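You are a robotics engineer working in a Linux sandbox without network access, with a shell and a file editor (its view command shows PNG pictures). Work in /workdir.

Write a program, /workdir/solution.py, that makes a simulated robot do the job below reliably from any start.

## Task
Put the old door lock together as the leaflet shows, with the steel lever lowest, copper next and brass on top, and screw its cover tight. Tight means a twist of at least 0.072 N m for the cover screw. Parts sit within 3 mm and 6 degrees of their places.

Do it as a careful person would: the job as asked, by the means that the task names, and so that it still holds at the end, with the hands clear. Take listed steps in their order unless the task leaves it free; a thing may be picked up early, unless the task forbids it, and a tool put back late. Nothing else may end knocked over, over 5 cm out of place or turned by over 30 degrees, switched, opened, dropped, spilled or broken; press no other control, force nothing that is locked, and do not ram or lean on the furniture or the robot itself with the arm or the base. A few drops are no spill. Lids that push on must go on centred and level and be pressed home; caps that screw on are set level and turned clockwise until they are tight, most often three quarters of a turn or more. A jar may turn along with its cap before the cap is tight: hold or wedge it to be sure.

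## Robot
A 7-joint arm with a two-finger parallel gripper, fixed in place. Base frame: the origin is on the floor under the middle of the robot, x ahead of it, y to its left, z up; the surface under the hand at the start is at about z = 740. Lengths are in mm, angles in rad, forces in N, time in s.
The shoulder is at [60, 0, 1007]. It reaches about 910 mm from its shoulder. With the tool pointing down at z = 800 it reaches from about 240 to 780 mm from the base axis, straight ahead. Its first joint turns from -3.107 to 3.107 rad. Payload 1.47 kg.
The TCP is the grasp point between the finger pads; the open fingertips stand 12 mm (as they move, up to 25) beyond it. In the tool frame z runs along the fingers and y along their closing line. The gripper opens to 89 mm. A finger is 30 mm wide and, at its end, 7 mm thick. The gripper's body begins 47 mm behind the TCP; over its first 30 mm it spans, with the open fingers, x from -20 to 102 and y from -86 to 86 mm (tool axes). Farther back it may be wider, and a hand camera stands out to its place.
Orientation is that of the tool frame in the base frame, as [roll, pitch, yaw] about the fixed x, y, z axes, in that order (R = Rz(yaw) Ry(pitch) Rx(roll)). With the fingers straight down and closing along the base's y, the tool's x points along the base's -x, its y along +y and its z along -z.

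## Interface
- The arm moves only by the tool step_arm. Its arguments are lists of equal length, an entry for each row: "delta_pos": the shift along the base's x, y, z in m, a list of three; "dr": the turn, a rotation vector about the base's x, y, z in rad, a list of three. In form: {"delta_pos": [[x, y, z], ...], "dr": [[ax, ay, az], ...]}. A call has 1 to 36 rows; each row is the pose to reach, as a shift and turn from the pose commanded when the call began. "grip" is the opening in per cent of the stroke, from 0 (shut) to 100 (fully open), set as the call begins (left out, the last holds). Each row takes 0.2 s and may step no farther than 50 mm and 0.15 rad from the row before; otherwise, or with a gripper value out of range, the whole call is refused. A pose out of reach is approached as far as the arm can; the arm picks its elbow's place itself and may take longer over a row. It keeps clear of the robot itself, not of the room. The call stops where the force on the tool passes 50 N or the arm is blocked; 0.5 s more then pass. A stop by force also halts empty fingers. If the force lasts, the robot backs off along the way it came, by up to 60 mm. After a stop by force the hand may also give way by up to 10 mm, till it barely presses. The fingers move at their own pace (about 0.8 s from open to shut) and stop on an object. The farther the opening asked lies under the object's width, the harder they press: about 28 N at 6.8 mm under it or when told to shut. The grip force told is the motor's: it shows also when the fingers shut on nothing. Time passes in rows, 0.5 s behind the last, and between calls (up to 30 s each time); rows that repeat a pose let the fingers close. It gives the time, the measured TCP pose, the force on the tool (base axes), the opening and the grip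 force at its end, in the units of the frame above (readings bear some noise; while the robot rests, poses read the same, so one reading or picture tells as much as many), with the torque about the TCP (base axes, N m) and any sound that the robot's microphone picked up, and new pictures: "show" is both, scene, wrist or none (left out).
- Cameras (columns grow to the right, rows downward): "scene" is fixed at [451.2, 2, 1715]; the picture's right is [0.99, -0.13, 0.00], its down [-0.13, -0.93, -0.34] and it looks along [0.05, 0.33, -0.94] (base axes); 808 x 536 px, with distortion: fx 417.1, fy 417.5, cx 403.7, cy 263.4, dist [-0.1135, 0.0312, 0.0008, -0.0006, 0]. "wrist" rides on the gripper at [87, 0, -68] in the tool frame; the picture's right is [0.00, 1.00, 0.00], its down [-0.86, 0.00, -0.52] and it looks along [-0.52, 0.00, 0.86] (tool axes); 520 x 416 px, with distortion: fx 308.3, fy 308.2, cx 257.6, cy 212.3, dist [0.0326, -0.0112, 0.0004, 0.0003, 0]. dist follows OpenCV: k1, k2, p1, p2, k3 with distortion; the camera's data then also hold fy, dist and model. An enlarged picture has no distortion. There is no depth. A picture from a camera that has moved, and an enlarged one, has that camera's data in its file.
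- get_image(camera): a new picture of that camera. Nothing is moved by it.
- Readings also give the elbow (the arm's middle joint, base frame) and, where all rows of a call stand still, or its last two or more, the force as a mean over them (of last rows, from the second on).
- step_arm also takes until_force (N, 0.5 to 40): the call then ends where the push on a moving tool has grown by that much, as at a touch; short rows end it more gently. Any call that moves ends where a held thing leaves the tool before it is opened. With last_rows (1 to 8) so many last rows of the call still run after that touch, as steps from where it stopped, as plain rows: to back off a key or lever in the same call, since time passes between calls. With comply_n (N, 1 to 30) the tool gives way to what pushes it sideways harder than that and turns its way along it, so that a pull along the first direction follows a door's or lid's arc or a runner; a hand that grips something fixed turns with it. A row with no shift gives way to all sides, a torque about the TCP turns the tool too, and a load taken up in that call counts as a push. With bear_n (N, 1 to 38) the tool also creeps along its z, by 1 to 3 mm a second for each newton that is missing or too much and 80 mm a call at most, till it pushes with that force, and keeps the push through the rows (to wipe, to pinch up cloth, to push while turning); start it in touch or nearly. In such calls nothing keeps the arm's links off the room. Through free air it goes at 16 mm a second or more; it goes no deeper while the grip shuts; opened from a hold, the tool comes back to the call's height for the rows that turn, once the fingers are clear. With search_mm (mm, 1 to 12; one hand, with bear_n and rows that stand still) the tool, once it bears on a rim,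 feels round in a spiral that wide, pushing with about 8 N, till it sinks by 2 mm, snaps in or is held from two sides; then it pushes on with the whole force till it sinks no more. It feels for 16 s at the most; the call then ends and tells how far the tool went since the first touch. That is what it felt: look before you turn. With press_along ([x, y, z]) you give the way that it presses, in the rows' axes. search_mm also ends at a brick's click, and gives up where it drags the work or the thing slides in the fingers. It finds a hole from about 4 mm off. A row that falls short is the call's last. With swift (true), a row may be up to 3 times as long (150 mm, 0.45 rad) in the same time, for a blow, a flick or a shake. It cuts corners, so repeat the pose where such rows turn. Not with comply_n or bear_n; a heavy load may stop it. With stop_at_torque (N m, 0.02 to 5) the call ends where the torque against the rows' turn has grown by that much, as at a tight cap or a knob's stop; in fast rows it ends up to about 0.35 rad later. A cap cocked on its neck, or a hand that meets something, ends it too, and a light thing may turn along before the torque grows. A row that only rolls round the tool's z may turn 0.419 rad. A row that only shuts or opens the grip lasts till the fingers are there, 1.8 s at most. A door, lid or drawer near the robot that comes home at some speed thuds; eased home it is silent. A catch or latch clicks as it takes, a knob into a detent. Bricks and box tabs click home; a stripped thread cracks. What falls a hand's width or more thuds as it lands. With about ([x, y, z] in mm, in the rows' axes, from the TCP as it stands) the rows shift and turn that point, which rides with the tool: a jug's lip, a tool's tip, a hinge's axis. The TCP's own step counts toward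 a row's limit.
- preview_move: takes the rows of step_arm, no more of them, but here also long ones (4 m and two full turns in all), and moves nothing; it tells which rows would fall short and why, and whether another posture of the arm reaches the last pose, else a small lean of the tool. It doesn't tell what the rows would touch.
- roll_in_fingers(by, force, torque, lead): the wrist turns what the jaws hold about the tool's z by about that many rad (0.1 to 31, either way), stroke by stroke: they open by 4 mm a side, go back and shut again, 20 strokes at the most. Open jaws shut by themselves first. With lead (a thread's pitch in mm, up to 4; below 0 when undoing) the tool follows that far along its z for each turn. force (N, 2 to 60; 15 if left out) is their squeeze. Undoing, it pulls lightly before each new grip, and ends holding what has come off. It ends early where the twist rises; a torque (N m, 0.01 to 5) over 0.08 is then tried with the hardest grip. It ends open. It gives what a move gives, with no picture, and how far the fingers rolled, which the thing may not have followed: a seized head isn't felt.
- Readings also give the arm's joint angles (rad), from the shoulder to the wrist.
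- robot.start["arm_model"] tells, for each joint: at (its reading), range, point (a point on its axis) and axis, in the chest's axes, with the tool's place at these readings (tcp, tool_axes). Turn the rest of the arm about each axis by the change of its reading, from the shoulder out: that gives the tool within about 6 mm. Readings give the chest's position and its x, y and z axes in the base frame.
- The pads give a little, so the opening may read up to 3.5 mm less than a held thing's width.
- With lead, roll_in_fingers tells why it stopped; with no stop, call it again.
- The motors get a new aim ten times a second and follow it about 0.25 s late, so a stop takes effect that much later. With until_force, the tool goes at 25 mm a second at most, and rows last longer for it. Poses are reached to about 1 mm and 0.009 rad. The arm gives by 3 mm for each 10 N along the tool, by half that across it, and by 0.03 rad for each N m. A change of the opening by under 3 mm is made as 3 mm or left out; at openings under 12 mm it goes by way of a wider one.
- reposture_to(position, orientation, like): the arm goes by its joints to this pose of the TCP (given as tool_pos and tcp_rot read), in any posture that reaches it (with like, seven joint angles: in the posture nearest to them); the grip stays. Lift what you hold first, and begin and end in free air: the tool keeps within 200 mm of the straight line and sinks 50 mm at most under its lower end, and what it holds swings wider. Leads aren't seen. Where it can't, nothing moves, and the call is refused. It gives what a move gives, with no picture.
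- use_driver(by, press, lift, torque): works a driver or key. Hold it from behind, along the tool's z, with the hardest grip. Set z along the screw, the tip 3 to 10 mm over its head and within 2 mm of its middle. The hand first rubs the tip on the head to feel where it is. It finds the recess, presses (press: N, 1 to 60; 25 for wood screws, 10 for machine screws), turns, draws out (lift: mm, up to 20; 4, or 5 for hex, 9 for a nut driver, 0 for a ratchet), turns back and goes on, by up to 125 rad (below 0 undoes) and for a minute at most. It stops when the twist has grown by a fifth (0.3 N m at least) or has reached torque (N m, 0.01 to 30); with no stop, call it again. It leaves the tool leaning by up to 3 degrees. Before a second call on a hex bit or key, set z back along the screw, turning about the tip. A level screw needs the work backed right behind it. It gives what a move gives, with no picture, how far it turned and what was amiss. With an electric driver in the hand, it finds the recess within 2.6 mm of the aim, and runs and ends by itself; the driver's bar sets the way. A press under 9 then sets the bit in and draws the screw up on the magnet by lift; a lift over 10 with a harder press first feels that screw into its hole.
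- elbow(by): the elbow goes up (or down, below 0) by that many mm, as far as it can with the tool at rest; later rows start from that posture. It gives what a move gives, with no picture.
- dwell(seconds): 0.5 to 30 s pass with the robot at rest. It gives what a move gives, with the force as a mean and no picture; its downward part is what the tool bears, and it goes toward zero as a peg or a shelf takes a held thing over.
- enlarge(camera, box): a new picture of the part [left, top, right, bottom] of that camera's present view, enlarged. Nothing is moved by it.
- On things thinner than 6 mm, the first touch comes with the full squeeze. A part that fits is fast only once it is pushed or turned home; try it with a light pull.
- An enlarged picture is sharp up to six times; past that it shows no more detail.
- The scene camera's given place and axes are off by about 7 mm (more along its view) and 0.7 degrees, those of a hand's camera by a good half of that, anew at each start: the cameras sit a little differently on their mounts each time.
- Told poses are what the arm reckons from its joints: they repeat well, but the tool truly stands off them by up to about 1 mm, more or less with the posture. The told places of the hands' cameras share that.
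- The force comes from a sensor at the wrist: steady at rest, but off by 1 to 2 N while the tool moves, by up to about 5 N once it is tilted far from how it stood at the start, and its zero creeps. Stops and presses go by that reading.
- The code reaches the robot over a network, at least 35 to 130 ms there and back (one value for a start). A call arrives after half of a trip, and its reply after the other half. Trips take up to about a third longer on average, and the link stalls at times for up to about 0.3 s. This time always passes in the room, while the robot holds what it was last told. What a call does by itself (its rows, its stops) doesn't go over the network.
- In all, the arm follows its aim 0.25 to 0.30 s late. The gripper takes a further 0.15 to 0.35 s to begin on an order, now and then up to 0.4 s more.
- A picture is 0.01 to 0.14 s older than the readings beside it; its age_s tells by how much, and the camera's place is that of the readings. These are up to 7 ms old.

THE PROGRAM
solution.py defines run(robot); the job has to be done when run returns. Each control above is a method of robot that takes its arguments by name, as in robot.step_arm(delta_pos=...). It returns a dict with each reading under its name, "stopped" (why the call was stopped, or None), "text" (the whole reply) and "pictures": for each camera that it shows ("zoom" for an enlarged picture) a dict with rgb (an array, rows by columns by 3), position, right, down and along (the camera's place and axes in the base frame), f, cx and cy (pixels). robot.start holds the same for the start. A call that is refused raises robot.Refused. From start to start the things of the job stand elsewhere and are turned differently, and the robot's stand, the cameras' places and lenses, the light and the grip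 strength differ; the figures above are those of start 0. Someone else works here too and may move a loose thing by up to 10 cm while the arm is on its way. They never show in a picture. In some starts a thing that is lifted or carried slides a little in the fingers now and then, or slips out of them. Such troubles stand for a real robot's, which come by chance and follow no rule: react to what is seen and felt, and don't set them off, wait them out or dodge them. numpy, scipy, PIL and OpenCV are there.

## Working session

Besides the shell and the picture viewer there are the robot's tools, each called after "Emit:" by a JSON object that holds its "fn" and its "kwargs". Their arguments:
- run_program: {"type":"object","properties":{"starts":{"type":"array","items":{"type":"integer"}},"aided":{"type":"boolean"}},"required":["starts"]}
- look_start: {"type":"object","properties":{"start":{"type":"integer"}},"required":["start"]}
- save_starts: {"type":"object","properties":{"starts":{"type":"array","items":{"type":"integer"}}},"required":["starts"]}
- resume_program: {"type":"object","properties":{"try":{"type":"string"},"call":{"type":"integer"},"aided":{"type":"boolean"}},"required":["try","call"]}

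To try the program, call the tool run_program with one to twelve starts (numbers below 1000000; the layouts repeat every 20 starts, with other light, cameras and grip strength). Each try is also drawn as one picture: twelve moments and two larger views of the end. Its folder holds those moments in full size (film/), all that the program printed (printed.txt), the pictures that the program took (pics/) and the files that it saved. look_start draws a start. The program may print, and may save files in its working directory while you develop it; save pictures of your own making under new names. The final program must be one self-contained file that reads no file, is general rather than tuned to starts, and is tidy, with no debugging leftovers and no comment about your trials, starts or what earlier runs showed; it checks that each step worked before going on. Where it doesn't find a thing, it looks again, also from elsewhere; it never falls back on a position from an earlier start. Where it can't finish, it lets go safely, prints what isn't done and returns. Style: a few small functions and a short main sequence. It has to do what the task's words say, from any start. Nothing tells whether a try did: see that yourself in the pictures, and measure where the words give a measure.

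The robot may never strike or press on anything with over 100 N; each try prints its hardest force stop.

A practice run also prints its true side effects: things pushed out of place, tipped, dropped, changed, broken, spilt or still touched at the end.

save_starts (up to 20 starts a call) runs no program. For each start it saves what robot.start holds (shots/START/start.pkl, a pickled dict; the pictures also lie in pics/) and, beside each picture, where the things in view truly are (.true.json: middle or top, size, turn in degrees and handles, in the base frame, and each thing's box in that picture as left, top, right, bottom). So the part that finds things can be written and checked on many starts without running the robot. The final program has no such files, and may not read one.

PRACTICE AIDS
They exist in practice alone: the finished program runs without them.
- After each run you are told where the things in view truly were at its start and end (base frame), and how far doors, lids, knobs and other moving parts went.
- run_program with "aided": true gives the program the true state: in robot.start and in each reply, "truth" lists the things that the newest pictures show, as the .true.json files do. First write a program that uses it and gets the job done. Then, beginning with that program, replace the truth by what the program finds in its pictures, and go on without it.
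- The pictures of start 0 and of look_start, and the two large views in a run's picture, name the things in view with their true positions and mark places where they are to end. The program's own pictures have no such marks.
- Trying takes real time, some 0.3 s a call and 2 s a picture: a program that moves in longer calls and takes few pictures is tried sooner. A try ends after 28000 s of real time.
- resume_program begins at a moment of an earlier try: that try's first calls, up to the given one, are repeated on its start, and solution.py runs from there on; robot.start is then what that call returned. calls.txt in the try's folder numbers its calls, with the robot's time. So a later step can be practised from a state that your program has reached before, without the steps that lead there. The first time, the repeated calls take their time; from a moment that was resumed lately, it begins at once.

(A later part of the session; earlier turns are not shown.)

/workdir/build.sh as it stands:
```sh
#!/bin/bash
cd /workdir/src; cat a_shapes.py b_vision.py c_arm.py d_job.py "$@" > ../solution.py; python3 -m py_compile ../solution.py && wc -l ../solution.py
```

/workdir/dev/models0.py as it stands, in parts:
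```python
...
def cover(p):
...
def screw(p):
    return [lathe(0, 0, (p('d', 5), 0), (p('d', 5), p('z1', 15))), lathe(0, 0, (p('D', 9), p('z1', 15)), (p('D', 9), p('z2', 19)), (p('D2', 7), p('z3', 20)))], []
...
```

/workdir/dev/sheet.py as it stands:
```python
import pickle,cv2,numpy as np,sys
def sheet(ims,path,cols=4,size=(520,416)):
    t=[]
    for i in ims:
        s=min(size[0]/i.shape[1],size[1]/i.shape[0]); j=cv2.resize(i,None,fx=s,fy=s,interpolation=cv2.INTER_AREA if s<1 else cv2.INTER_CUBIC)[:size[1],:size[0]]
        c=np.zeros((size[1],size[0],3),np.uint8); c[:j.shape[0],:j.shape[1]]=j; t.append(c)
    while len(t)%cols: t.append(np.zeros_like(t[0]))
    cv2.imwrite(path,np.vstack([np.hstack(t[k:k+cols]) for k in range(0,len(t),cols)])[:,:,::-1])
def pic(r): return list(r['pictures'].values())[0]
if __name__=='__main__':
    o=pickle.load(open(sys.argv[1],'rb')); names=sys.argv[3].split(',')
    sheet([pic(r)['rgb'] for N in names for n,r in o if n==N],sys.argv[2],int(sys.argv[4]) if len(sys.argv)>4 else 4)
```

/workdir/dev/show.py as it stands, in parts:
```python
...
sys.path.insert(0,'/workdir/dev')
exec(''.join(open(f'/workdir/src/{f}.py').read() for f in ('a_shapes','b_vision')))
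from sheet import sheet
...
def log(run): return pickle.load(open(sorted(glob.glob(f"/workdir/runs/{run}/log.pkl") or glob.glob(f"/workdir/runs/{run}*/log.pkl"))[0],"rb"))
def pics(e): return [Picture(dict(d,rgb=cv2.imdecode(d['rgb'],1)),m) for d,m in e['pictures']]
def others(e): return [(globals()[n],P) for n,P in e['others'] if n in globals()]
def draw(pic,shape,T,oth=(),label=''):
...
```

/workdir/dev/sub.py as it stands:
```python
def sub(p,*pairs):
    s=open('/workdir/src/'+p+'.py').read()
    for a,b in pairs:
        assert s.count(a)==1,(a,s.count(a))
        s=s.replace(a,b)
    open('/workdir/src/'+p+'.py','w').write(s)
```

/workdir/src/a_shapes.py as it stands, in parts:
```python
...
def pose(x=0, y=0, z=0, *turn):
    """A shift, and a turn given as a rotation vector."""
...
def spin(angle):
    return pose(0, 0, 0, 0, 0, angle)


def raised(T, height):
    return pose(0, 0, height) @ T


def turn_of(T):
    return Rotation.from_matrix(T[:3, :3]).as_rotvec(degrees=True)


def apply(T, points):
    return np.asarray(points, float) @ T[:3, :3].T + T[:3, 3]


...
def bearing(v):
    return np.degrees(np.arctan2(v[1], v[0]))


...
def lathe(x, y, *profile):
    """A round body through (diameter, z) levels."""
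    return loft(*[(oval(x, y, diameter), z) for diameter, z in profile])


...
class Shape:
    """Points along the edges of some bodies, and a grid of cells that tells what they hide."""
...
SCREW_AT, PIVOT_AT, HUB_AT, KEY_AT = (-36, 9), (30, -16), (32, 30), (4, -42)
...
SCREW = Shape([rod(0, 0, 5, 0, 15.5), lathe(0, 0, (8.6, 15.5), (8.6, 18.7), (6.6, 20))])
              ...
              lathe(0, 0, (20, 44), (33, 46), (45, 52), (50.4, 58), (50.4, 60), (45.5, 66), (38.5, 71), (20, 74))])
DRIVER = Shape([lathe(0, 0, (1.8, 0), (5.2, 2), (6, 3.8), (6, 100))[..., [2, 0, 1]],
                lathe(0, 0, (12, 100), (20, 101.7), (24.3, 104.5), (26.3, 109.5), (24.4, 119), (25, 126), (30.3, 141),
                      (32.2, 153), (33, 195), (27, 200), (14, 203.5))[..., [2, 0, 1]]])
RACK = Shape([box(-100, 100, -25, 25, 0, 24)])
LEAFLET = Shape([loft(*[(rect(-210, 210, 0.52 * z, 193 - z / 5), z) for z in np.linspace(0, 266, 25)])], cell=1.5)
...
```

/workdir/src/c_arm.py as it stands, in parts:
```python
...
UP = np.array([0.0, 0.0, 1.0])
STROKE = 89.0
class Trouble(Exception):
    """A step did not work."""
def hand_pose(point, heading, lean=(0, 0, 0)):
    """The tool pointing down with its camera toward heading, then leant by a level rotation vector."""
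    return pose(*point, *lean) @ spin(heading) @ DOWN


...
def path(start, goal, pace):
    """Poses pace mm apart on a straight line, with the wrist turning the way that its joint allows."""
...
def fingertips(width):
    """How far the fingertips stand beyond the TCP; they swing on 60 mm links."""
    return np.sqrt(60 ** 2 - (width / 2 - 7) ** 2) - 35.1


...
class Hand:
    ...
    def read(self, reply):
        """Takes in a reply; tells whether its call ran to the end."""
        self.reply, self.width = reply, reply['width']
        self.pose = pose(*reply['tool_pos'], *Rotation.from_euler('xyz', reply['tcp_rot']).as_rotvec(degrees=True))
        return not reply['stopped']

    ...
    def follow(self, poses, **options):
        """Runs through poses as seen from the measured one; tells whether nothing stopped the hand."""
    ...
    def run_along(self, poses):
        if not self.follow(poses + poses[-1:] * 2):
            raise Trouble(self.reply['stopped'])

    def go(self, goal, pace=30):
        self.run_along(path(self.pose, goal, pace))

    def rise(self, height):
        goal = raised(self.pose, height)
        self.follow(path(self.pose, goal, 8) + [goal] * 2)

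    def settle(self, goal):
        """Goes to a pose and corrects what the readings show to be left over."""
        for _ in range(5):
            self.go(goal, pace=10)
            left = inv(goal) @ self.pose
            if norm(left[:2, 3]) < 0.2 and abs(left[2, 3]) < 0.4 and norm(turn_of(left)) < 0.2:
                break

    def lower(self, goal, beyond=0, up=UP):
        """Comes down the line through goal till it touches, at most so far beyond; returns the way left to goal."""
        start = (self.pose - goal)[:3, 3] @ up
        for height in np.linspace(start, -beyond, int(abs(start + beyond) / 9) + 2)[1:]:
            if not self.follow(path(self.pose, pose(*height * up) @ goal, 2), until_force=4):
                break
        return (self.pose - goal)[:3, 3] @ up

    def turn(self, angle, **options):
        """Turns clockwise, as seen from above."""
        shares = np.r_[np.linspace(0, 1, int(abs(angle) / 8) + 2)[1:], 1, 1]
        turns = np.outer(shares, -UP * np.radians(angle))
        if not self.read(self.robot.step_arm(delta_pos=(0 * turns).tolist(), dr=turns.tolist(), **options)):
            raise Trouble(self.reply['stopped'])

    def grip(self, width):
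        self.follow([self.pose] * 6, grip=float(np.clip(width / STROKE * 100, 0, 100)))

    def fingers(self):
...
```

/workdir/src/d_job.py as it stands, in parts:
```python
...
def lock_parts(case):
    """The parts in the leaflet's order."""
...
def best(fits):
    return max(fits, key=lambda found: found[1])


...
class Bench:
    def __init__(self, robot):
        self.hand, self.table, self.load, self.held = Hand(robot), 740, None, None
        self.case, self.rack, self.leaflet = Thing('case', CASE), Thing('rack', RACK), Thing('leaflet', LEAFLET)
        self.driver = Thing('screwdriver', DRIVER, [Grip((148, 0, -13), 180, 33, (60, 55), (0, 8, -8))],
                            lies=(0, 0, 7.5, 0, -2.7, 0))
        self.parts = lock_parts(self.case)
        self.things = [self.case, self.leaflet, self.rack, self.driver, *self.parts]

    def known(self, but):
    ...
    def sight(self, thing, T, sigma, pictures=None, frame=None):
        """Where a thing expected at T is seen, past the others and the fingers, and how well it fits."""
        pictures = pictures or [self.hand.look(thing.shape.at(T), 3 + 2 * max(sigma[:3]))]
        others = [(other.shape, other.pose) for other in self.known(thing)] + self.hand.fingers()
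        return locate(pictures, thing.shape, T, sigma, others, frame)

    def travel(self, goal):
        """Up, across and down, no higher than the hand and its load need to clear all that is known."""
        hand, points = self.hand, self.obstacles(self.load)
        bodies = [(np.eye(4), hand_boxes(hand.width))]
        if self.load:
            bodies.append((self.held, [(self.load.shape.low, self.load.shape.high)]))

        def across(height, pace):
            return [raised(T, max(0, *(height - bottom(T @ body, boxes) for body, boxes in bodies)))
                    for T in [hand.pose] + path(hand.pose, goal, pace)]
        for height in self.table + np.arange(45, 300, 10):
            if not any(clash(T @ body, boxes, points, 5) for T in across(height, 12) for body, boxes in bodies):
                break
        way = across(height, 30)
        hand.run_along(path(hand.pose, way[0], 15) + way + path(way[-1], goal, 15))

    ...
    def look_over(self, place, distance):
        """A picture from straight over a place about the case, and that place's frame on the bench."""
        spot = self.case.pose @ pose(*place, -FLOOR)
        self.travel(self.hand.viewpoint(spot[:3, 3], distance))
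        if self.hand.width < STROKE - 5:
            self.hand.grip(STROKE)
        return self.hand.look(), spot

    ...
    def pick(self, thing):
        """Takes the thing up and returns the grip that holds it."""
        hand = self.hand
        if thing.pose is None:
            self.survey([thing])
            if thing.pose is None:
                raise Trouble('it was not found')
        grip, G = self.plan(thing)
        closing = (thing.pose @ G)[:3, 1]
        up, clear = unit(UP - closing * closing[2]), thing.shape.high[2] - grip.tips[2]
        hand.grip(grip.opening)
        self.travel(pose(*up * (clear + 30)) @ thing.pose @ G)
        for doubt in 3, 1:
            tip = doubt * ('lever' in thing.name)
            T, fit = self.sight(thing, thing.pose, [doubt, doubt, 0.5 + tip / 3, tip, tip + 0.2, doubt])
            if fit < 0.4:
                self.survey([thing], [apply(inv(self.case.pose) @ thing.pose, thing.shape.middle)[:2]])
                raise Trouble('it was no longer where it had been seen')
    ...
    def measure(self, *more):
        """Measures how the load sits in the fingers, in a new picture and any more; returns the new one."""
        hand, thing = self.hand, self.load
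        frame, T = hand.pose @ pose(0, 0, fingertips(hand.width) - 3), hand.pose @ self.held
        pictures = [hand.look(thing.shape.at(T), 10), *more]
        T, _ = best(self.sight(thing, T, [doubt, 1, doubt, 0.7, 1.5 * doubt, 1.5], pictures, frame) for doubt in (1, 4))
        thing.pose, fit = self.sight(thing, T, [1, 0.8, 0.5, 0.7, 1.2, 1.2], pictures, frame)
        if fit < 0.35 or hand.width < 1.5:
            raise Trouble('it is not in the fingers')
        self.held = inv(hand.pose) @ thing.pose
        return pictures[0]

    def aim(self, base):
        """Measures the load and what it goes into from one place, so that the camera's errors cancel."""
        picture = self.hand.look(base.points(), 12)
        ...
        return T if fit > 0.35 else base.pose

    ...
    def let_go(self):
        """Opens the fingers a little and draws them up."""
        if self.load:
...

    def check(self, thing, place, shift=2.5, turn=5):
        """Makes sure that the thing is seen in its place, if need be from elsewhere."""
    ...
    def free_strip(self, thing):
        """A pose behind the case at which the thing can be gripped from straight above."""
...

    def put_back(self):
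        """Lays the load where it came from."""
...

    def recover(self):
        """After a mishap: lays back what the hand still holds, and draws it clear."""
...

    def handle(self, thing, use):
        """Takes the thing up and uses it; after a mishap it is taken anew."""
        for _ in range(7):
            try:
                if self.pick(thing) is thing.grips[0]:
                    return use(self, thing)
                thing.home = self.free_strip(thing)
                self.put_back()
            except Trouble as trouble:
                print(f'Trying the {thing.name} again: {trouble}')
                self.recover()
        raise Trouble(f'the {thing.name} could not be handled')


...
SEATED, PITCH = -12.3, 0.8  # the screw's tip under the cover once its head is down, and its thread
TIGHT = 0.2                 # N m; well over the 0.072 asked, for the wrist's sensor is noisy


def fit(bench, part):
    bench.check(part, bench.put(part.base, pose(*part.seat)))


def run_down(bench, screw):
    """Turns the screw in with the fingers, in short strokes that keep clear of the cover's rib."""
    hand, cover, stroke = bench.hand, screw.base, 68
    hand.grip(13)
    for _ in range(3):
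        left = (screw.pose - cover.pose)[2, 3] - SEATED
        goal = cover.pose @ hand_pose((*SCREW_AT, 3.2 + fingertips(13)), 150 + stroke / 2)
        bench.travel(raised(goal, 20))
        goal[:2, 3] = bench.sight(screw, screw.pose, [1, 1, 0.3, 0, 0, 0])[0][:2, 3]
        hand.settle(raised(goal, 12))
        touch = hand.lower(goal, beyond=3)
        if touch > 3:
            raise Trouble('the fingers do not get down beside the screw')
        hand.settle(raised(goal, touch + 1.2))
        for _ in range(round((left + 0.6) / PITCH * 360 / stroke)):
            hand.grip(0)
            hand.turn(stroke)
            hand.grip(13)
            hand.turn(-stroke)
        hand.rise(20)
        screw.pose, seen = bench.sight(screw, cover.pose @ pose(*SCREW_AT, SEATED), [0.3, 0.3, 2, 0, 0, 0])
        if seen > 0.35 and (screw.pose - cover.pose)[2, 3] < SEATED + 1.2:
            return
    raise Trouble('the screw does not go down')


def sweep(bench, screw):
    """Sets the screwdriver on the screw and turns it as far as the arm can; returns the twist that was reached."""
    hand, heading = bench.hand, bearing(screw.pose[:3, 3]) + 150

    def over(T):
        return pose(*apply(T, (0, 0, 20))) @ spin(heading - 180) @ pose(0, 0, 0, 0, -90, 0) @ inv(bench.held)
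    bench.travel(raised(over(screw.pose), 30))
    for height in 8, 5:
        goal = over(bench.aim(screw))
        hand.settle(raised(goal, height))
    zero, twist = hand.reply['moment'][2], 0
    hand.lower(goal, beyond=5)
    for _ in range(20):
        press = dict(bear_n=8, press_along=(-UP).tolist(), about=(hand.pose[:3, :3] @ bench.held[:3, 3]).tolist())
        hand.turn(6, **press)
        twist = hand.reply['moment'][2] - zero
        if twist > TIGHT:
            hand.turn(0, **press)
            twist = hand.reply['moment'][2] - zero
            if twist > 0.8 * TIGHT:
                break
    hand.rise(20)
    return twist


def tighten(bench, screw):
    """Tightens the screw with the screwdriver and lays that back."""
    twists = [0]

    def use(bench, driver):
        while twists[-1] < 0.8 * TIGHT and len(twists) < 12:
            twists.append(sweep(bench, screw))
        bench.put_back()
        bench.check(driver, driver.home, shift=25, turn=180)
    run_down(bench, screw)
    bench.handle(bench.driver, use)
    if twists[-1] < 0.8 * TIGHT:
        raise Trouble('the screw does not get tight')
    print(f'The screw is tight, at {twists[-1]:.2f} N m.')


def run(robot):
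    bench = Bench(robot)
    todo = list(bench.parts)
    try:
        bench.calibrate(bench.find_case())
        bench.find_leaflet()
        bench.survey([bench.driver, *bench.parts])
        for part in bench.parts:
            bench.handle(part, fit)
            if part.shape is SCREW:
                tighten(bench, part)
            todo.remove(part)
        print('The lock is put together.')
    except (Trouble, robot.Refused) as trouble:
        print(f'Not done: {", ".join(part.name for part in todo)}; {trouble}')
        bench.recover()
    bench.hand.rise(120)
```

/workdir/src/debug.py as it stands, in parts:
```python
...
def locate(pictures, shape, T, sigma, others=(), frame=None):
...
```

```bash
cd /workdir; python3 - <<'E'
import sys; sys.path.insert(0,'dev')
from sub import sub
sub('a_shapes',("""DRIVER = Shape([lathe(0, 0, (1.8, 0), (5.2, 2), (6, 3.8), (6, 100))[..., [2, 0, 1]],
                lathe(0, 0, (12, 100), (20, 101.7), (24.3, 104.5), (26.3, 109.5), (24.4, 119), (25, 126), (30.3, 141),
                      (32.2, 153), (33, 195), (27, 200), (14, 203.5))[..., [2, 0, 1]]])
""","""DRIVER = Shape([lathe(0, 0, *profile)[..., [2, 0, 1]] for profile in (
    [(1.8, 0), (5.2, 2), (6, 3.8), (6, 15.7)], [(6, 15.7), (6, 100)],
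    [(12, 100), (20, 101.7), (24.3, 104.5), (26.3, 109.5), (24.4, 119), (25, 126)],
    [(25, 126), (30.3, 141), (32.2, 153), (33, 195), (27, 200), (14, 203.5)])])
"""))
sub('c_arm',("""            raise Trouble(self.reply['stopped'])

    def go""","""            raise Trouble(self.reply['stopped'])
        if norm((self.pose - poses[-1])[:3, 3]) + norm(turn_of(inv(self.pose) @ poses[-1])) > 10:
            raise Trouble('the arm fell short')

    def go"""),
("""        self.follow([self.pose] * 6, grip=float(np.clip(width / STROKE * 100, 0, 100)))
""","""        if abs(min(width, STROKE) - self.width) > 3:
            self.follow([self.pose] * 3, grip=float(min(width / STROKE * 100, 100)))
"""),
("np.linspace(0, 1, int(abs(angle) / 8) + 2)[1:], 1, 1]","np.linspace(0, 1, int(abs(angle) / 8.55) + 2)[1:], 1]"))
sub('d_job',("""        if self.hand.width < STROKE - 5:
            self.hand.grip(STROKE)
""","""        self.hand.grip(STROKE)
"""),
("""        T, _ = best(self.sight(thing, T, [doubt, 1, doubt, 0.7, 1.5 * doubt, 1.5], pictures, frame) for doubt in (1, 4))
        thing.pose, fit = self.sight(thing, T, [1, 0.8, 0.5, 0.7, 1.2, 1.2], pictures, frame)
        if fit < 0.35 or hand.width < 1.5:
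            raise Trouble('it is not in the fingers')
        self.held = inv(hand.pose) @ thing.pose
""","""        steady = [1, 0.8, 0.5, 0.7, 1.2, 1.2]
        slid, _ = self.sight(thing, T, [4, 1, 4, 1, 6, 2], pictures, frame)
        slid, fit = self.sight(thing, slid, steady, pictures, frame)
        thing.pose, fit = best([self.sight(thing, T, steady, pictures, frame), (slid, fit - 0.1)])
        if fit < 0.3 or hand.width < 1.5:
            raise Trouble('it is not in the fingers')
        self.held = inv(hand.pose) @ thing.pose
"""),
("""        try:
            if self.load:
                self.measure()
                return self.put_back()
        except Trouble:
            pass
        self.let_go()
""","""        hand = self.hand
        if self.load and hand.width > 1.5:
            try:
                return self.put_back()
            except Trouble:
                hand.lower(raised(hand.pose, self.table + 20 - hand.pose[2, 3]))
        self.let_go()
"""),
("""    hand.grip(13)
    for _ in range(3):
        left = (screw.pose - cover.pose)[2, 3] - SEATED
        goal = cover.pose @ hand_pose((*SCREW_AT, 3.2 + fingertips(13)), 150 + stroke / 2)
        bench.travel(raised(goal, 20))
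        goal[:2, 3] = bench.sight(screw, screw.pose, [1, 1, 0.3, 0, 0, 0])[0][:2, 3]
        hand.settle(raised(goal, 12))
        touch = hand.lower(goal, beyond=3)
        if touch > 3:
            raise Trouble('the fingers do not get down beside the screw')
        hand.settle(raised(goal, touch + 1.2))
        for _ in range(round((left + 0.6) / PITCH * 360 / stroke)):
            hand.grip(0)
            hand.turn(stroke)
            hand.grip(13)
            hand.turn(-stroke)
        hand.rise(20)
        screw.pose, seen = bench.sight(screw, cover.pose @ pose(*SCREW_AT, SEATED), [0.3, 0.3, 2, 0, 0, 0])
        if seen > 0.35 and (screw.pose - cover.pose)[2, 3] < SEATED + 1.2:
            return
    raise Trouble('the screw does not go down')
""","""    goal = cover.pose @ hand_pose((*SCREW_AT, 3.2 + fingertips(18)), 150 + stroke / 2)
    hand.grip(18)
    bench.travel(raised(goal, 20))
    screw.pose, _ = bench.sight(screw, screw.pose, [0.5, 0.5, 2, 0, 0, 0])
    goal[:2, 3] = screw.pose[:2, 3]
    hand.settle(raised(goal, 12))
    touch = hand.lower(goal, beyond=3)
    if touch > 3:
        raise Trouble('the fingers do not get down beside it')
    hand.settle(raised(goal, touch + 1.2))
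    for _ in range(round(((screw.pose - cover.pose)[2, 3] - SEATED + 0.7) / PITCH * 360 / stroke)):
        hand.grip(0)
        hand.turn(stroke)
        hand.grip(13)
        hand.turn(-stroke)
    hand.rise(20)
    bench.check(screw, cover.pose @ pose(*SCREW_AT, SEATED), shift=1.5, turn=180)
"""),
("""    def handle(self, thing, use):
        \"\"\"Takes the thing up and uses it; after a mishap it is taken anew.\"\"\"
        for _ in range(7):
            try:
                if self.pick(thing) is thing.grips[0]:
                    return use(self, thing)
                thing.home = self.free_strip(thing)
                self.put_back()
            except Trouble as trouble:
                print(f'Trying the {thing.name} again: {trouble}')
                self.recover()
        raise Trouble(f'the {thing.name} could not be handled')
""","""    def take(self, thing):
        \"\"\"Takes the thing in its working grip; one that lies too far for that is first fetched nearer.\"\"\"
        if self.pick(thing) is not thing.grips[0]:
            thing.home = self.free_strip(thing)
            self.put_back()
            if self.pick(thing) is not thing.grips[0]:
                raise Trouble('there is no room for the fingers')

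    def persist(self, step, thing):
        \"\"\"Does a step, and after a mishap does it anew.\"\"\"
        for _ in range(6):
            try:
                return step(self, thing)
            except Trouble as trouble:
                print(f'Mishap with the {thing.name}: {trouble}')
                self.recover()
        raise Trouble(f'the {thing.name} could not be handled')
"""),
("""def fit(bench, part):
""","""def fit(bench, part):
    bench.take(part)
"""),
("heading = bench.hand, bearing(screw.pose[:3, 3]) + 150","heading = bench.hand, bearing(screw.pose[:3, 3]) + 152"),
("""    for _ in range(20):
        press = dict(bear_n=8, press_along=(-UP).tolist(), about=(hand.pose[:3, :3] @ bench.held[:3, 3]).tolist())
        hand.turn(6, **press)
        twist = hand.reply['moment'][2] - zero
        if twist > TIGHT:
            hand.turn(0, **press)
            twist = hand.reply['moment'][2] - zero
            if twist > 0.8 * TIGHT:
                break
    hand.rise(20)
    return twist


def tighten(bench, screw):
    \"\"\"Tightens the screw with the screwdriver and lays that back.\"\"\"
    twists = [0]

    def use(bench, driver):
        while twists[-1] < 0.8 * TIGHT and len(twists) < 12:
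            twists.append(sweep(bench, screw))
        bench.put_back()
        bench.check(driver, driver.home, shift=25, turn=180)
    run_down(bench, screw)
    bench.handle(bench.driver, use)
    if twists[-1] < 0.8 * TIGHT:
        raise Trouble('the screw does not get tight')
    print(f'The screw is tight, at {twists[-1]:.2f} N m.')
""","""    for _ in range(17):
        twist = min(turn(6), turn(0)) if ... else 0
    hand.rise(12)
    hand.go(raised(goal, 12))
    return twist
"""))
s=open('src/d_job.py').read()
a=s.index('def sweep('); b=s.index('def run(robot)')
s=s[:a]+'''def sweep(bench, screw):
    """Sets the screwdriver on the screw and turns it as far as the arm can; returns the twist that it held."""
    hand, heading = bench.hand, bearing(screw.pose[:3, 3]) + 152

    def over(T):
        return pose(*apply(T, (0, 0, 20))) @ spin(heading - 180) @ pose(0, 0, 0, 0, -90, 0) @ inv(bench.held)

    def twist(angle):
        hand.turn(angle, bear_n=8, press_along=(-UP).tolist(), about=(hand.pose[:3, :3] @ bench.held[:3, 3]).tolist())
        return hand.reply['moment'][2] - zero
    bench.travel(raised(over(screw.pose), 16))
    for height in 8, 5:
        goal = over(bench.aim(screw))
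        hand.settle(raised(goal, height))
    zero, held = hand.reply['moment'][2], 0
    hand.lower(goal, beyond=5)
    for _ in range(17):
        if held < TIGHT and twist(6) > TIGHT:
            held = (twist(0) + twist(0)) / 2
    hand.rise(12)
    hand.go(raised(goal, 12))
    return held


def tighten(bench, driver):
    """Tightens the screw with the screwdriver and lays that back."""
    bench.take(driver)
    for _ in range(8):
        if bench.twist < TIGHT:
            bench.twist = sweep(bench, bench.part('screw'))
    if bench.twist < TIGHT:
        raise Trouble('the screw does not get tight')
    bench.put_back()
    bench.check(driver, driver.home, shift=25, turn=180)


'''+s[b:]
s=s.replace('''            bench.handle(part, fit)
            if part.shape is SCREW:
                tighten(bench, part)
''','''            bench.persist(fit, part)
            if part is bench.screw:
                bench.persist(run_down, part)
                bench.persist(tighten, bench.driver)
''').replace("bench.part('screw')","bench.screw").replace("print('The lock is put together.')","print(f'The lock is put together; its screw held {bench.twist:.2f} N m.')")
s=s.replace("        self.parts = lock_parts(self.case)\n","        self.parts = lock_parts(self.case)\n        self.screw, self.twist = next(part for part in self.parts if part.shape is SCREW), 0\n")
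s=s.replace("TIGHT = 0.2                 # N m","TIGHT = 0.17                # N m")
open('src/d_job.py','w').write(s)
E
./build.sh debug.py; python3 -c "import solution"
cat > dev/refit.py <<'E'
"""refit.py RUN n,n : run logged fits again with the present code"""
import sys
sys.path.insert(0,'/workdir/dev')
from show import *
L=log(sys.argv[1]); ims=[]
for n in eval('['+sys.argv[2]+']'):
    e=L[n]; sh=globals()[e['shape']]; P=pics(e)
    R,fit=locate(P,sh,e['T'],e['sigma'],others(e),e['frame'])
    print(n,e['shape'],round(e['fit'],2),'->',round(fit,2),apply(inv(e['T'])@R,sh.middle)-sh.middle,turn_of(inv(e['T'])@R),'old',turn_of(inv(e['T'])@e['R']))
    ims.append(draw(P[0],sh,R,others(e),f'{n} {fit:.2f}'))
cols=4; w=500
sheet(ims,'/workdir/pics/a.png',cols,(w,w*4//5))
E
python3 dev/refit.py 014_start0 "193,194,195,196,198,199,202,203,210,211,214,215,221,222,240,241"
```

```text
1026 ../solution.py
193 DRIVER 0.68 -> 0.69 [-0.51 -0.37  0.34] [ 0.   -0.08 -0.06] old [ 0.   -0.05 -0.05]
194 DRIVER 0.68 -> 0.68 [-0.32  0.16  0.36] [ 0.   -0.07  0.03] old [ 0.   -0.05  0.02]
195 DRIVER 0.68 -> 0.69 [-0.1  -0.11  0.62] [-0.27 -0.31 -0.29] old [-0.31  0.41 -0.34]
196 DRIVER 0.68 -> 0.68 [ 0.6  -0.03  1.73] [-0.22 -0.76 -0.25] old [-0.18 -1.31 -0.23]
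198 DRIVER 0.72 -> 0.71 [ 0.84  0.8  -1.24] [-0.06 -1.02 -0.06] old [-0.02 -1.5  -0.05]
199 DRIVER 0.66 -> 0.68 [ 1.12  0.89 -0.9 ] [-0.   -1.12  0.01] old [ 0.25 -5.31  0.19]
202 DRIVER 0.75 -> 0.7 [0.61 0.15 0.23] [-0.01  0.28  0.  ] old [ 0.02 -0.05  0.01]
203 DRIVER 0.75 -> 0.7 [0.94 0.24 0.79] [0.03 0.38 0.04] old [0.03 0.07 0.05]
210 DRIVER 0.53 -> 0.53 [-0.43 -0.03  1.05] [-0.01  0.15 -0.14] old [-0.01 -0.77 -0.14]
211 DRIVER 0.56 -> 0.54 [0.13 0.05 1.87] [-0.04 -0.17 -0.2 ] old [ 0.18 -2.98  0.  ]
214 DRIVER 0.5 -> 0.51 [0.98 0.3  1.48] [-0.1   2.15 -0.24] old [-0.03  0.27 -0.18]
215 DRIVER 0.5 -> 0.53 [0.88 0.31 1.64] [-0.11  2.78 -0.29] old [-0.12  2.2  -0.27]
221 DRIVER 0.58 -> 0.58 [0.5  0.28 0.2 ] [0.01 0.32 0.09] old [ 0.07 -0.53  0.16]
222 DRIVER 0.58 -> 0.57 [ 0.26  0.29 -0.03] [0.04 0.64 0.12] old [ 0.21 -2.99  0.33]
240 DRIVER 0.57 -> 0.57 [-2.19 -0.04 -2.54] [ 0.16 -3.55  0.16] old [-0.04 -0.63 -0.02]
241 DRIVER 0.6 -> 0.62 [-3.12 -0.09 -3.57] [ 0.07 -3.59  0.12] old [ 0.11 -4.62  0.2 ]
```

```bash
cd /workdir; ls; wc -l src/*.py solution.py; cat build.sh; cat src/d_job.py
```

```text
__pycache__
build.sh
dev
old
pics
runs
shots
solution.py
src
start0
truths.txt
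   221 src/a_shapes.py
   126 src/b_vision.py
   160 src/c_arm.py
   456 src/d_job.py
    63 src/debug.py
    64 src/exp1.py
  1026 solution.py
  2116 total
#!/bin/bash
cd /workdir/src; cat a_shapes.py b_vision.py c_arm.py d_job.py "$@" > ../solution.py; python3 -m py_compile ../solution.py && wc -l ../solution.py


# ---------------------------------------------------------------- the things on the bench

LEAN, TILT = (0, 5, 10, 15, 20), (-18, -12, -6, 0, 6, 12, 18)


@dataclass
class Grip:
    tips: tuple            # where on the thing the fingertips go
    heading: float         # the camera's side, in the thing's frame
    width: float           # between the pads
    pitches: tuple = (0,)
    rolls: tuple = (0,)

    @property
    def opening(self):
        return self.width + 9

    def hand(self, pitch, roll):
        """The tool's pose in the thing's frame; a leaning hand stands higher, for its fingers' corners."""
        lift = np.abs(np.sin(np.radians([pitch, roll]))) @ [15, self.opening / 2 + 7]
        return (hand_pose(self.tips + lift * UP, self.heading) @ pose(0, 0, 0, roll, 0, 0)
                @ pose(0, 0, 0, 0, pitch, 0) @ pose(0, 0, -fingertips(self.width)))


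@dataclass(eq=False)
class Thing:
    name: str
    shape: Shape
    grips: list = ()       # the first is the one to work with; a second only serves to fetch it nearer
    base: 'Thing' = None   # what it goes into
    seat: tuple = None     # its place there
    hover: float = 20      # the height over its seat from which it is let down
    slack: float = 2.5     # the height over its seat at which it may be let go
    symmetry: int = 1
    lies: tuple = (0, 0, 0)  # how it lies on the bench
    in_rack: tuple = None
    pose: np.ndarray = None
    home: np.ndarray = None
    blocked: list = field(default_factory=list)

    def points(self):
        return self.shape.at(self.pose)


def lock_parts(case):
    """The parts in the leaflet's order."""
    cover = Thing('cover', COVER, [Grip((0, -4.5, 5), 180, 7)], case, (0, 0, 16.5), hover=13)
    levers = [Thing(f'{name} lever', lever_shape(belly, gate), [Grip((-25, 6 - belly / 2, -1.5), 180, 12 + belly)],
                    case, (*PIVOT_AT, z), hover=23 - z, slack=2, lies=(0, 0, 14))
              for name, belly, gate, z in (('steel', 13.6, 6.9, 3), ('copper', 14.7, 7.7, 6), ('brass', 16, 8.4, 9))]
    return [
        Thing('hub', HUB, [Grip((0, 2, 5), 90, 22, LEAN)], case, (*HUB_AT, 0), hover=22, symmetry=2),
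        Thing('dead bolt', DEAD_BOLT, [Grip((3, 0, -1), 180, 20), Grip((-45, 0, 1), 180, 25.6, TILT, TILT)],
              case, (-20.5, -16, 0), hover=24),
        Thing('latch bolt', LATCH, [Grip((11, 0, 2), 180, 6), Grip((-20, 0, 1), 180, 18, TILT, TILT)],
              case, (-46.5, 30, 0), hover=24, slack=8.5),
        *levers, cover,
        Thing('screw', SCREW, [Grip((0, 0, 15), 150, 8.6)], cover, (*SCREW_AT, -8), hover=18, in_rack=(-77.5, 0, 16)),
        Thing('rose', ROSE, [Grip((0, 6, -1), 90, 46, LEAN)], cover, (*HUB_AT, 3.2), symmetry=12),
        Thing('knob', KNOB, [Grip((0, 0, 50), 90, 50.4)], cover, (*HUB_AT, -13.3), hover=35, symmetry=4,
              in_rack=(67.5, 0, 4)),
        Thing('key', KEY, [Grip((0, 0, 48), 180, 4)], cover, (*KEY_AT, -16), hover=26, in_rack=(-12.5, 0, 4))]


def metal(picture, T):
    """What a lever at T is made of, by its colour."""
    face = np.mgrid[-36:-8:2, -8:9:2, 3:4].reshape(3, -1).T
    pixels = np.float32(picture.project(apply(inv(picture.camera) @ T, face)))
    red, green, blue = np.median(cv2.remap(picture.rgb, pixels[None], None, cv2.INTER_LINEAR)[0], axis=0) + 1
    return 'steel' if blue > 0.6 * red else 'brass' if green > 0.6 * red else 'copper'


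def best(fits):
    return max(fits, key=lambda found: found[1])


# ---------------------------------------------------------------- finding and carrying them

SPOTS = (-210, 130), (-210, -70), (0, -140), (240, -90), (240, 130), (20, 150)  # looked at, about the case


class Bench:
    def __init__(self, robot):
        self.hand, self.table, self.load, self.held = Hand(robot), 740, None, None
        self.case, self.rack, self.leaflet = Thing('case', CASE), Thing('rack', RACK), Thing('leaflet', LEAFLET)
        self.driver = Thing('screwdriver', DRIVER, [Grip((148, 0, -13), 180, 33, (60, 55), (0, 8, -8))],
                            lies=(0, 0, 7.5, 0, -2.7, 0))
        self.parts = lock_parts(self.case)
        self.screw, self.twist = next(part for part in self.parts if part.shape is SCREW), 0
        self.things = [self.case, self.leaflet, self.rack, self.driver, *self.parts]

    def known(self, but):
        return [thing for thing in self.things if thing.pose is not None and thing is not but]

    def obstacles(self, but):
        return np.concatenate([thing.points() for thing in self.known(but)])

    def sight(self, thing, T, sigma, pictures=None, frame=None):
        """Where a thing expected at T is seen, past the others and the fingers, and how well it fits."""
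        pictures = pictures or [self.hand.look(thing.shape.at(T), 3 + 2 * max(sigma[:3]))]
        others = [(other.shape, other.pose) for other in self.known(thing)] + self.hand.fingers()
        return locate(pictures, thing.shape, T, sigma, others, frame)

    def travel(self, goal):
        """Up, across and down, no higher than the hand and its load need to clear all that is known."""
        hand, points = self.hand, self.obstacles(self.load)
        bodies = [(np.eye(4), hand_boxes(hand.width))]
        if self.load:
            bodies.append((self.held, [(self.load.shape.low, self.load.shape.high)]))

        def across(height, pace):
            return [raised(T, max(0, *(height - bottom(T @ body, boxes) for body, boxes in bodies)))
                    for T in [hand.pose] + path(hand.pose, goal, pace)]
        for height in self.table + np.arange(45, 300, 10):
            if not any(clash(T @ body, boxes, points, 5) for T in across(height, 12) for body, boxes in bodies):
                break
        way = across(height, 30)
        hand.run_along(path(hand.pose, way[0], 15) + way + path(way[-1], goal, 15))

    def find_case(self):
        """Looks down at the bench, first ahead and then to the sides, until the case shows."""
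        hand, side = self.hand, bearing(self.hand.pose[:3, 3])
        for swing in 0, 35, -35, 70, -70, 15, -15, 105, -105:
            spot = spin(side + swing) @ pose(560, 0, self.table + FLOOR)
            T = hand.viewpoint(spot[:3, 3], 420)
            if swing == 0:
                hand.read(hand.robot.reposture_to(position=T[:3, 3].tolist(), like=[np.radians(side), -0.3, 0, 2, 0, 1, 0],
                                                  orientation=Rotation.from_matrix(T[:3, :3]).as_euler('xyz').tolist()))
            hand.go(T)
            score, x = guesses(hand.look(), CASE, spot, spot, np.array([80, 100, 0.1, 0.1, 0.1, 1e3]), (), 1)[0][0]
            if score > 0.27:
                T = spot @ pose(*x)
                close = [hand.look(CASE.at(T), 25)]
                T, fit = best(self.sight(self.case, raised(T, z) @ spin(turn), [4, 4, 3, 0.3, 0.3, 1.5], close)
                              for z in (-8, 0, 8) for turn in (0, 180))
                if fit > 0.45:
                    return T
        raise Trouble('the case was not found')

    def calibrate(self, rough):
        """Finds how the camera sits on the hand, from turns of the wrist over the case and a touch of its floor."""
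        hand, views = self.hand, []
        side, over = bearing(rough[:3, 0]), apply(rough, (-10, -10, 80))
        for heading, height in (90, 70), (90, 0), (-10, 0), (190, 0):
            hand.go(hand_pose(over + height * UP, side + heading))
            close = [hand.look(CASE.at(rough), 15)]
            T, _ = best(self.sight(self.case, raised(rough, z), [6, 6, 3, 0.5, 0.5, 1], close) for z in (-8, -4, 0, 4, 8))
            T, fit = self.sight(self.case, T, [1, 1, 1, 0.5, 0.5, 0.5], close)
            if fit > 0.4:
                views.append((close[0].camera, T))
                rough = raised(rough, (T - rough)[2, 3])
        if len(views) < 3:
            raise Trouble('the case could not be measured')
        marks, sigma = CASE.points[::200], np.r_[5, 5, 5, 0.5, 0.5, 0.5, 10, 10, 10, 0.5, 0.5, 2]

        def misses(x):
            seen = [apply(camera @ pose(*x[:6]) @ inv(camera) @ T, marks) for camera, T in views]
            return np.r_[x / sigma, np.ravel(seen - apply(rough @ pose(*x[6:]), marks))]
        x = least_squares(misses, np.zeros(12)).x
        case = rough @ pose(*x[6:])
        floor = hand_pose(apply(case, (-12, -14, 0)) + fingertips(14) * UP, side + 180)
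        hand.grip(14)
        hand.go(raised(floor, 30))
        error = hand.lower(floor, beyond=15)
        hand.rise(40)
        if abs(error) > 12:
            raise Trouble('the floor of the case was not felt where it was seen')
        hand.mount = inv(hand.told_camera) @ pose(0, 0, -error) @ hand.told_camera @ pose(*x[:6])
        self.table = case[2, 3] + error - FLOOR
        self.case.pose = pose(*case[:2, 3], self.table + FLOOR) @ spin(bearing(case[:3, 0]))

    def look_over(self, place, distance):
        """A picture from straight over a place about the case, and that place's frame on the bench."""
        spot = self.case.pose @ pose(*place, -FLOOR)
        self.travel(self.hand.viewpoint(spot[:3, 3], distance))
        self.hand.grip(STROKE)
        return self.hand.look(), spot

    def find_leaflet(self):
        """The leaflet leans behind the case, where the hand has to keep clear of it."""
        for distance in 420, 500:
            picture, spot = self.look_over((0, 170), distance)
            T, fit = self.sight(self.leaflet, spot @ pose(0, 35), [70, 25, 0.1, 0, 0, 7], [picture], spot @ pose(0, 35))
            if fit > 0.3:
                self.leaflet.pose = T
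                break

    def candidates(self, thing, picture, spot):
        """The poses near a spot, clear of other things, that a closer look bears out for the thing."""
        shape, lying = thing.shape, pose(*-thing.shape.middle[:2]) @ pose(*thing.lies)
        for score, x in guesses(picture, shape, spot, spot @ lying, np.array([75, 60, 0.1, 0.1, 0.1, 1e3]), (), 4)[0]:
            place = spot @ pose(*x)
            middle = apply(place @ lying, [shape.middle])
            taken = any(clash(other.pose, [(other.shape.low, other.shape.high)], middle, 0) for other in self.known(thing))
            if score > 0.28 and not taken:
                close = [self.hand.look(shape.at(place @ lying), 15)]
                T, fit = best(self.sight(thing, place @ spin(turn) @ lying, [2.5, 2.5, 1, 0.5, 0.5, 3], close)
                              for turn in (0, 180))
                if 'lever' not in thing.name or thing.name.startswith(metal(close[0], T)):
                    yield T, fit

    def survey(self, wanted, first=()):
        """Looks over the bench about the case until the wanted things are clearly seen."""
        fits = {self.rack if thing.in_rack else thing: 0.45 for thing in wanted}
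        for thing in *wanted, *fits:
            thing.pose = None
        for place in *first, *SPOTS:
            missing = sorted((thing for thing in fits if fits[thing] < 0.6), key=lambda thing: -thing.shape.radius)
            if missing:
                picture, spot = self.look_over(place, 300)
            for thing in missing:
                for T, fit in self.candidates(thing, picture, spot):
                    if fit > fits[thing]:
                        thing.pose, fits[thing] = T, fit
                    if fit > 0.6:
                        break
        if self.rack.pose is not None:
            outward = self.rack.pose[:3, 0] @ (self.rack.pose - self.case.pose)[:3, 3] > 0
            for thing in wanted:
                if thing.in_rack:
                    thing.pose = self.rack.pose @ spin(0 if outward else 180) @ pose(*thing.in_rack)

    def plan(self, thing):
        """The plainest grip that the arm reaches, clear of other things and unlike those that were blocked."""
        points, options = self.obstacles(thing), []
        points = points[(norm(points - thing.pose[:3, 3], axis=1) < 300) & (points[:, 2] > self.table + 3)]
        for (rank, grip), turn in product(enumerate(thing.grips), np.arange(thing.symmetry) * 360 / thing.symmetry):
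            for pitch, roll in product(grip.pitches, grip.rolls):
                T, boxes = thing.pose @ spin(turn) @ grip.hand(pitch, roll), hand_boxes(grip.opening)
                if self.hand.reaches(T):
                    cost = 100 * rank + abs(pitch - grip.pitches[0] * (rank == 0)) + abs(roll) + abs(wrist_roll(T)) / 30
                    cost += 200 * np.log1p(clash(T, boxes, points, 1)) + 10 * np.log1p(clash(T, boxes, points, 6))
                    cost += sum(150 for B in thing.blocked if norm((B - T)[:3, 3]) + norm(turn_of(inv(B) @ T)) < 15)
                    options.append((cost, turn, grip, grip.hand(pitch, roll)))
        if not options:
            raise Trouble('it is out of reach')
        _, turn, grip, G = min(options, key=lambda option: option[0])
        thing.pose = thing.pose @ spin(turn)
        return grip, G

    def pick(self, thing):
        """Takes the thing up and returns the grip that holds it."""
        hand = self.hand
        if thing.pose is None:
            self.survey([thing])
            if thing.pose is None:
                raise Trouble('it was not found')
        grip, G = self.plan(thing)
        closing = (thing.pose @ G)[:3, 1]
        up, clear = unit(UP - closing * closing[2]), thing.shape.high[2] - grip.tips[2]
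        hand.grip(grip.opening)
        self.travel(pose(*up * (clear + 30)) @ thing.pose @ G)
        for doubt in 3, 1:
            tip = doubt * ('lever' in thing.name)
            T, fit = self.sight(thing, thing.pose, [doubt, doubt, 0.5 + tip / 3, tip, tip + 0.2, doubt])
            if fit < 0.4:
                self.survey([thing], [apply(inv(self.case.pose) @ thing.pose, thing.shape.middle)[:2]])
                raise Trouble('it was no longer where it had been seen')
            thing.pose = T
            hand.go(pose(*up * (clear + 6)) @ T @ G, pace=10)
        if hand.lower(T @ G, up=up) > 3.5:
            thing.blocked.append(T @ G)
            raise Trouble('something was in the way of the fingers')
        hand.grip(0)
        self.held = inv(hand.pose) @ T
        if abs(hand.width - grip.width) > 3:
            raise Trouble('the fingers did not shut on it')
        self.load, thing.home = thing, T if thing.home is None else thing.home
        hand.rise(40)
        self.measure()
        return grip

    def measure(self, *more):
        """Measures how the load sits in the fingers, in a new picture and any more; returns the new one."""
        hand, thing = self.hand, self.load
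        frame, T = hand.pose @ pose(0, 0, fingertips(hand.width) - 3), hand.pose @ self.held
        pictures = [hand.look(thing.shape.at(T), 10), *more]
        steady = [1, 0.8, 0.5, 0.7, 1.2, 1.2]
        slid, _ = self.sight(thing, T, [4, 1, 4, 1, 6, 2], pictures, frame)
        slid, fit = self.sight(thing, slid, steady, pictures, frame)
        thing.pose, fit = best([self.sight(thing, T, steady, pictures, frame), (slid, fit - 0.1)])
        if fit < 0.3 or hand.width < 1.5:
            raise Trouble('it is not in the fingers')
        self.held = inv(hand.pose) @ thing.pose
        return pictures[0]

    def aim(self, base):
        """Measures the load and what it goes into from one place, so that the camera's errors cancel."""
        picture = self.hand.look(base.points(), 12)
        T, fit = self.sight(base, base.pose, [0.7, 0.7, 0.4, 0.1, 0.1, 0.3], [picture, self.measure(picture)])
        return T if fit > 0.35 else base.pose

    def put(self, base, seat):
        """Lets the load down into its seat on the base, feeling for the way in where it is stopped, and lets go."""
        hand, thing = self.hand, self.load
        self.travel(raised(base.pose @ seat, thing.hover) @ inv(self.held))
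        for _ in range(3):
            place = self.aim(base) @ seat
            goal = place @ inv(self.held)
            hand.settle(raised(goal, thing.hover - 3))
            if hand.lower(goal, beyond=3) > thing.slack:
                hand.follow([hand.pose] * 10, bear_n=5, search_mm=2)
            if (hand.pose - goal)[2, 3] < thing.slack:
                self.let_go()
                return place
            hand.go(raised(goal, thing.hover), pace=8)
        raise Trouble('it does not go in')

    def let_go(self):
        """Opens the fingers a little and draws them up."""
        if self.load:
            self.load.pose, self.load = self.hand.pose @ self.held, None
        self.hand.grip(self.hand.width + 5)
        self.hand.rise(35)

    def check(self, thing, place, shift=2.5, turn=5):
        """Makes sure that the thing is seen in its place, if need be from elsewhere."""
        for doubt in 1, 3:
            T, fit = self.sight(thing, place, doubt * np.array([1, 1, 1, 1, 1, 2]))
            thing.pose = T if fit > 0.35 else thing.pose
            off = norm(apply(T, thing.shape.middle) - apply(place, thing.shape.middle))
            if fit > 0.35 and off < shift and norm(turn_of(inv(place) @ T)) < turn:
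                return
            self.travel(self.hand.viewpoint(apply(place, thing.shape.middle), 220))
        raise Trouble('it is not seen in its place')

    def free_strip(self, thing):
        """A pose behind the case at which the thing can be gripped from straight above."""
        points, room = self.obstacles(thing), [(thing.shape.low, thing.shape.high + 50 * UP)]
        return min((self.case.pose @ pose(x, 110, -FLOOR) for x in sorted(range(-60, 140, 20), key=abs)),
                   key=lambda T: clash(T, room, points, 16))

    def put_back(self):
        """Lays the load where it came from."""
        thing = self.load
        base = self.rack if thing.in_rack else self.case
        self.put(base, inv(base.pose) @ thing.home)

    def recover(self):
        """After a mishap: lays back what the hand still holds, and draws it clear."""
        hand = self.hand
        if self.load and hand.width > 1.5:
            try:
                return self.put_back()
            except Trouble:
                hand.lower(raised(hand.pose, self.table + 20 - hand.pose[2, 3]))
        self.let_go()

    def take(self, thing):
        """Takes the thing in its working grip; one that lies too far for that is first fetched nearer."""
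        if self.pick(thing) is not thing.grips[0]:
            thing.home = self.free_strip(thing)
            self.put_back()
            if self.pick(thing) is not thing.grips[0]:
                raise Trouble('there is no room for the fingers')

    def persist(self, step, thing):
        """Does a step, and after a mishap does it anew."""
        for _ in range(6):
            try:
                return step(self, thing)
            except Trouble as trouble:
                print(f'Mishap with the {thing.name}: {trouble}')
                self.recover()
        raise Trouble(f'the {thing.name} could not be handled')


# ---------------------------------------------------------------- the job

SEATED, PITCH = -12.3, 0.8  # the screw's tip under the cover once its head is down, and its thread
TIGHT = 0.17                # N m; well over the 0.072 asked, for the wrist's sensor is noisy


def fit(bench, part):
    bench.take(part)
    bench.check(part, bench.put(part.base, pose(*part.seat)))


def run_down(bench, screw):
    """Turns the screw in with the fingers, in short strokes that keep clear of the cover's rib."""
    hand, cover, stroke = bench.hand, screw.base, 68
    goal = cover.pose @ hand_pose((*SCREW_AT, 3.2 + fingertips(18)), 150 + stroke / 2)
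    hand.grip(18)
    bench.travel(raised(goal, 20))
    screw.pose, _ = bench.sight(screw, screw.pose, [0.5, 0.5, 2, 0, 0, 0])
    goal[:2, 3] = screw.pose[:2, 3]
    hand.settle(raised(goal, 12))
    touch = hand.lower(goal, beyond=3)
    if touch > 3:
        raise Trouble('the fingers do not get down beside it')
    hand.settle(raised(goal, touch + 1.2))
    for _ in range(round(((screw.pose - cover.pose)[2, 3] - SEATED + 0.7) / PITCH * 360 / stroke)):
        hand.grip(0)
        hand.turn(stroke)
        hand.grip(13)
        hand.turn(-stroke)
    hand.rise(20)
    bench.check(screw, cover.pose @ pose(*SCREW_AT, SEATED), shift=1.5, turn=180)


def sweep(bench, screw):
    """Sets the screwdriver on the screw and turns it as far as the arm can; returns the twist that it held."""
    hand, heading = bench.hand, bearing(screw.pose[:3, 3]) + 152

    def over(T):
        return pose(*apply(T, (0, 0, 20))) @ spin(heading - 180) @ pose(0, 0, 0, 0, -90, 0) @ inv(bench.held)

    def twist(angle):
        hand.turn(angle, bear_n=8, press_along=(-UP).tolist(), about=(hand.pose[:3, :3] @ bench.held[:3, 3]).tolist())
        return hand.reply['moment'][2] - zero
    bench.travel(raised(over(screw.pose), 16))
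    for height in 8, 5:
        goal = over(bench.aim(screw))
        hand.settle(raised(goal, height))
    zero, held = hand.reply['moment'][2], 0
    hand.lower(goal, beyond=5)
    for _ in range(17):
        if held < TIGHT and twist(6) > TIGHT:
            held = (twist(0) + twist(0)) / 2
    hand.rise(12)
    hand.go(raised(goal, 12))
    return held


def tighten(bench, driver):
    """Tightens the screw with the screwdriver and lays that back."""
    bench.take(driver)
    for _ in range(8):
        if bench.twist < TIGHT:
            bench.twist = sweep(bench, bench.screw)
    if bench.twist < TIGHT:
        raise Trouble('the screw does not get tight')
    bench.put_back()
    bench.check(driver, driver.home, shift=25, turn=180)


def run(robot):
    bench = Bench(robot)
    todo = list(bench.parts)
    try:
        bench.calibrate(bench.find_case())
        bench.find_leaflet()
        bench.survey([bench.driver, *bench.parts])
        for part in bench.parts:
            bench.persist(fit, part)
            if part is bench.screw:
                bench.persist(run_down, part)
                bench.persist(tighten, bench.driver)
            todo.remove(part)
        print(f'The lock is put together; its screw held {bench.twist:.2f} N m.')
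    except (Trouble, robot.Refused) as trouble:
        print(f'Not done: {", ".join(part.name for part in todo)}; {trouble}')
        bench.recover()
    bench.hand.rise(120)
```

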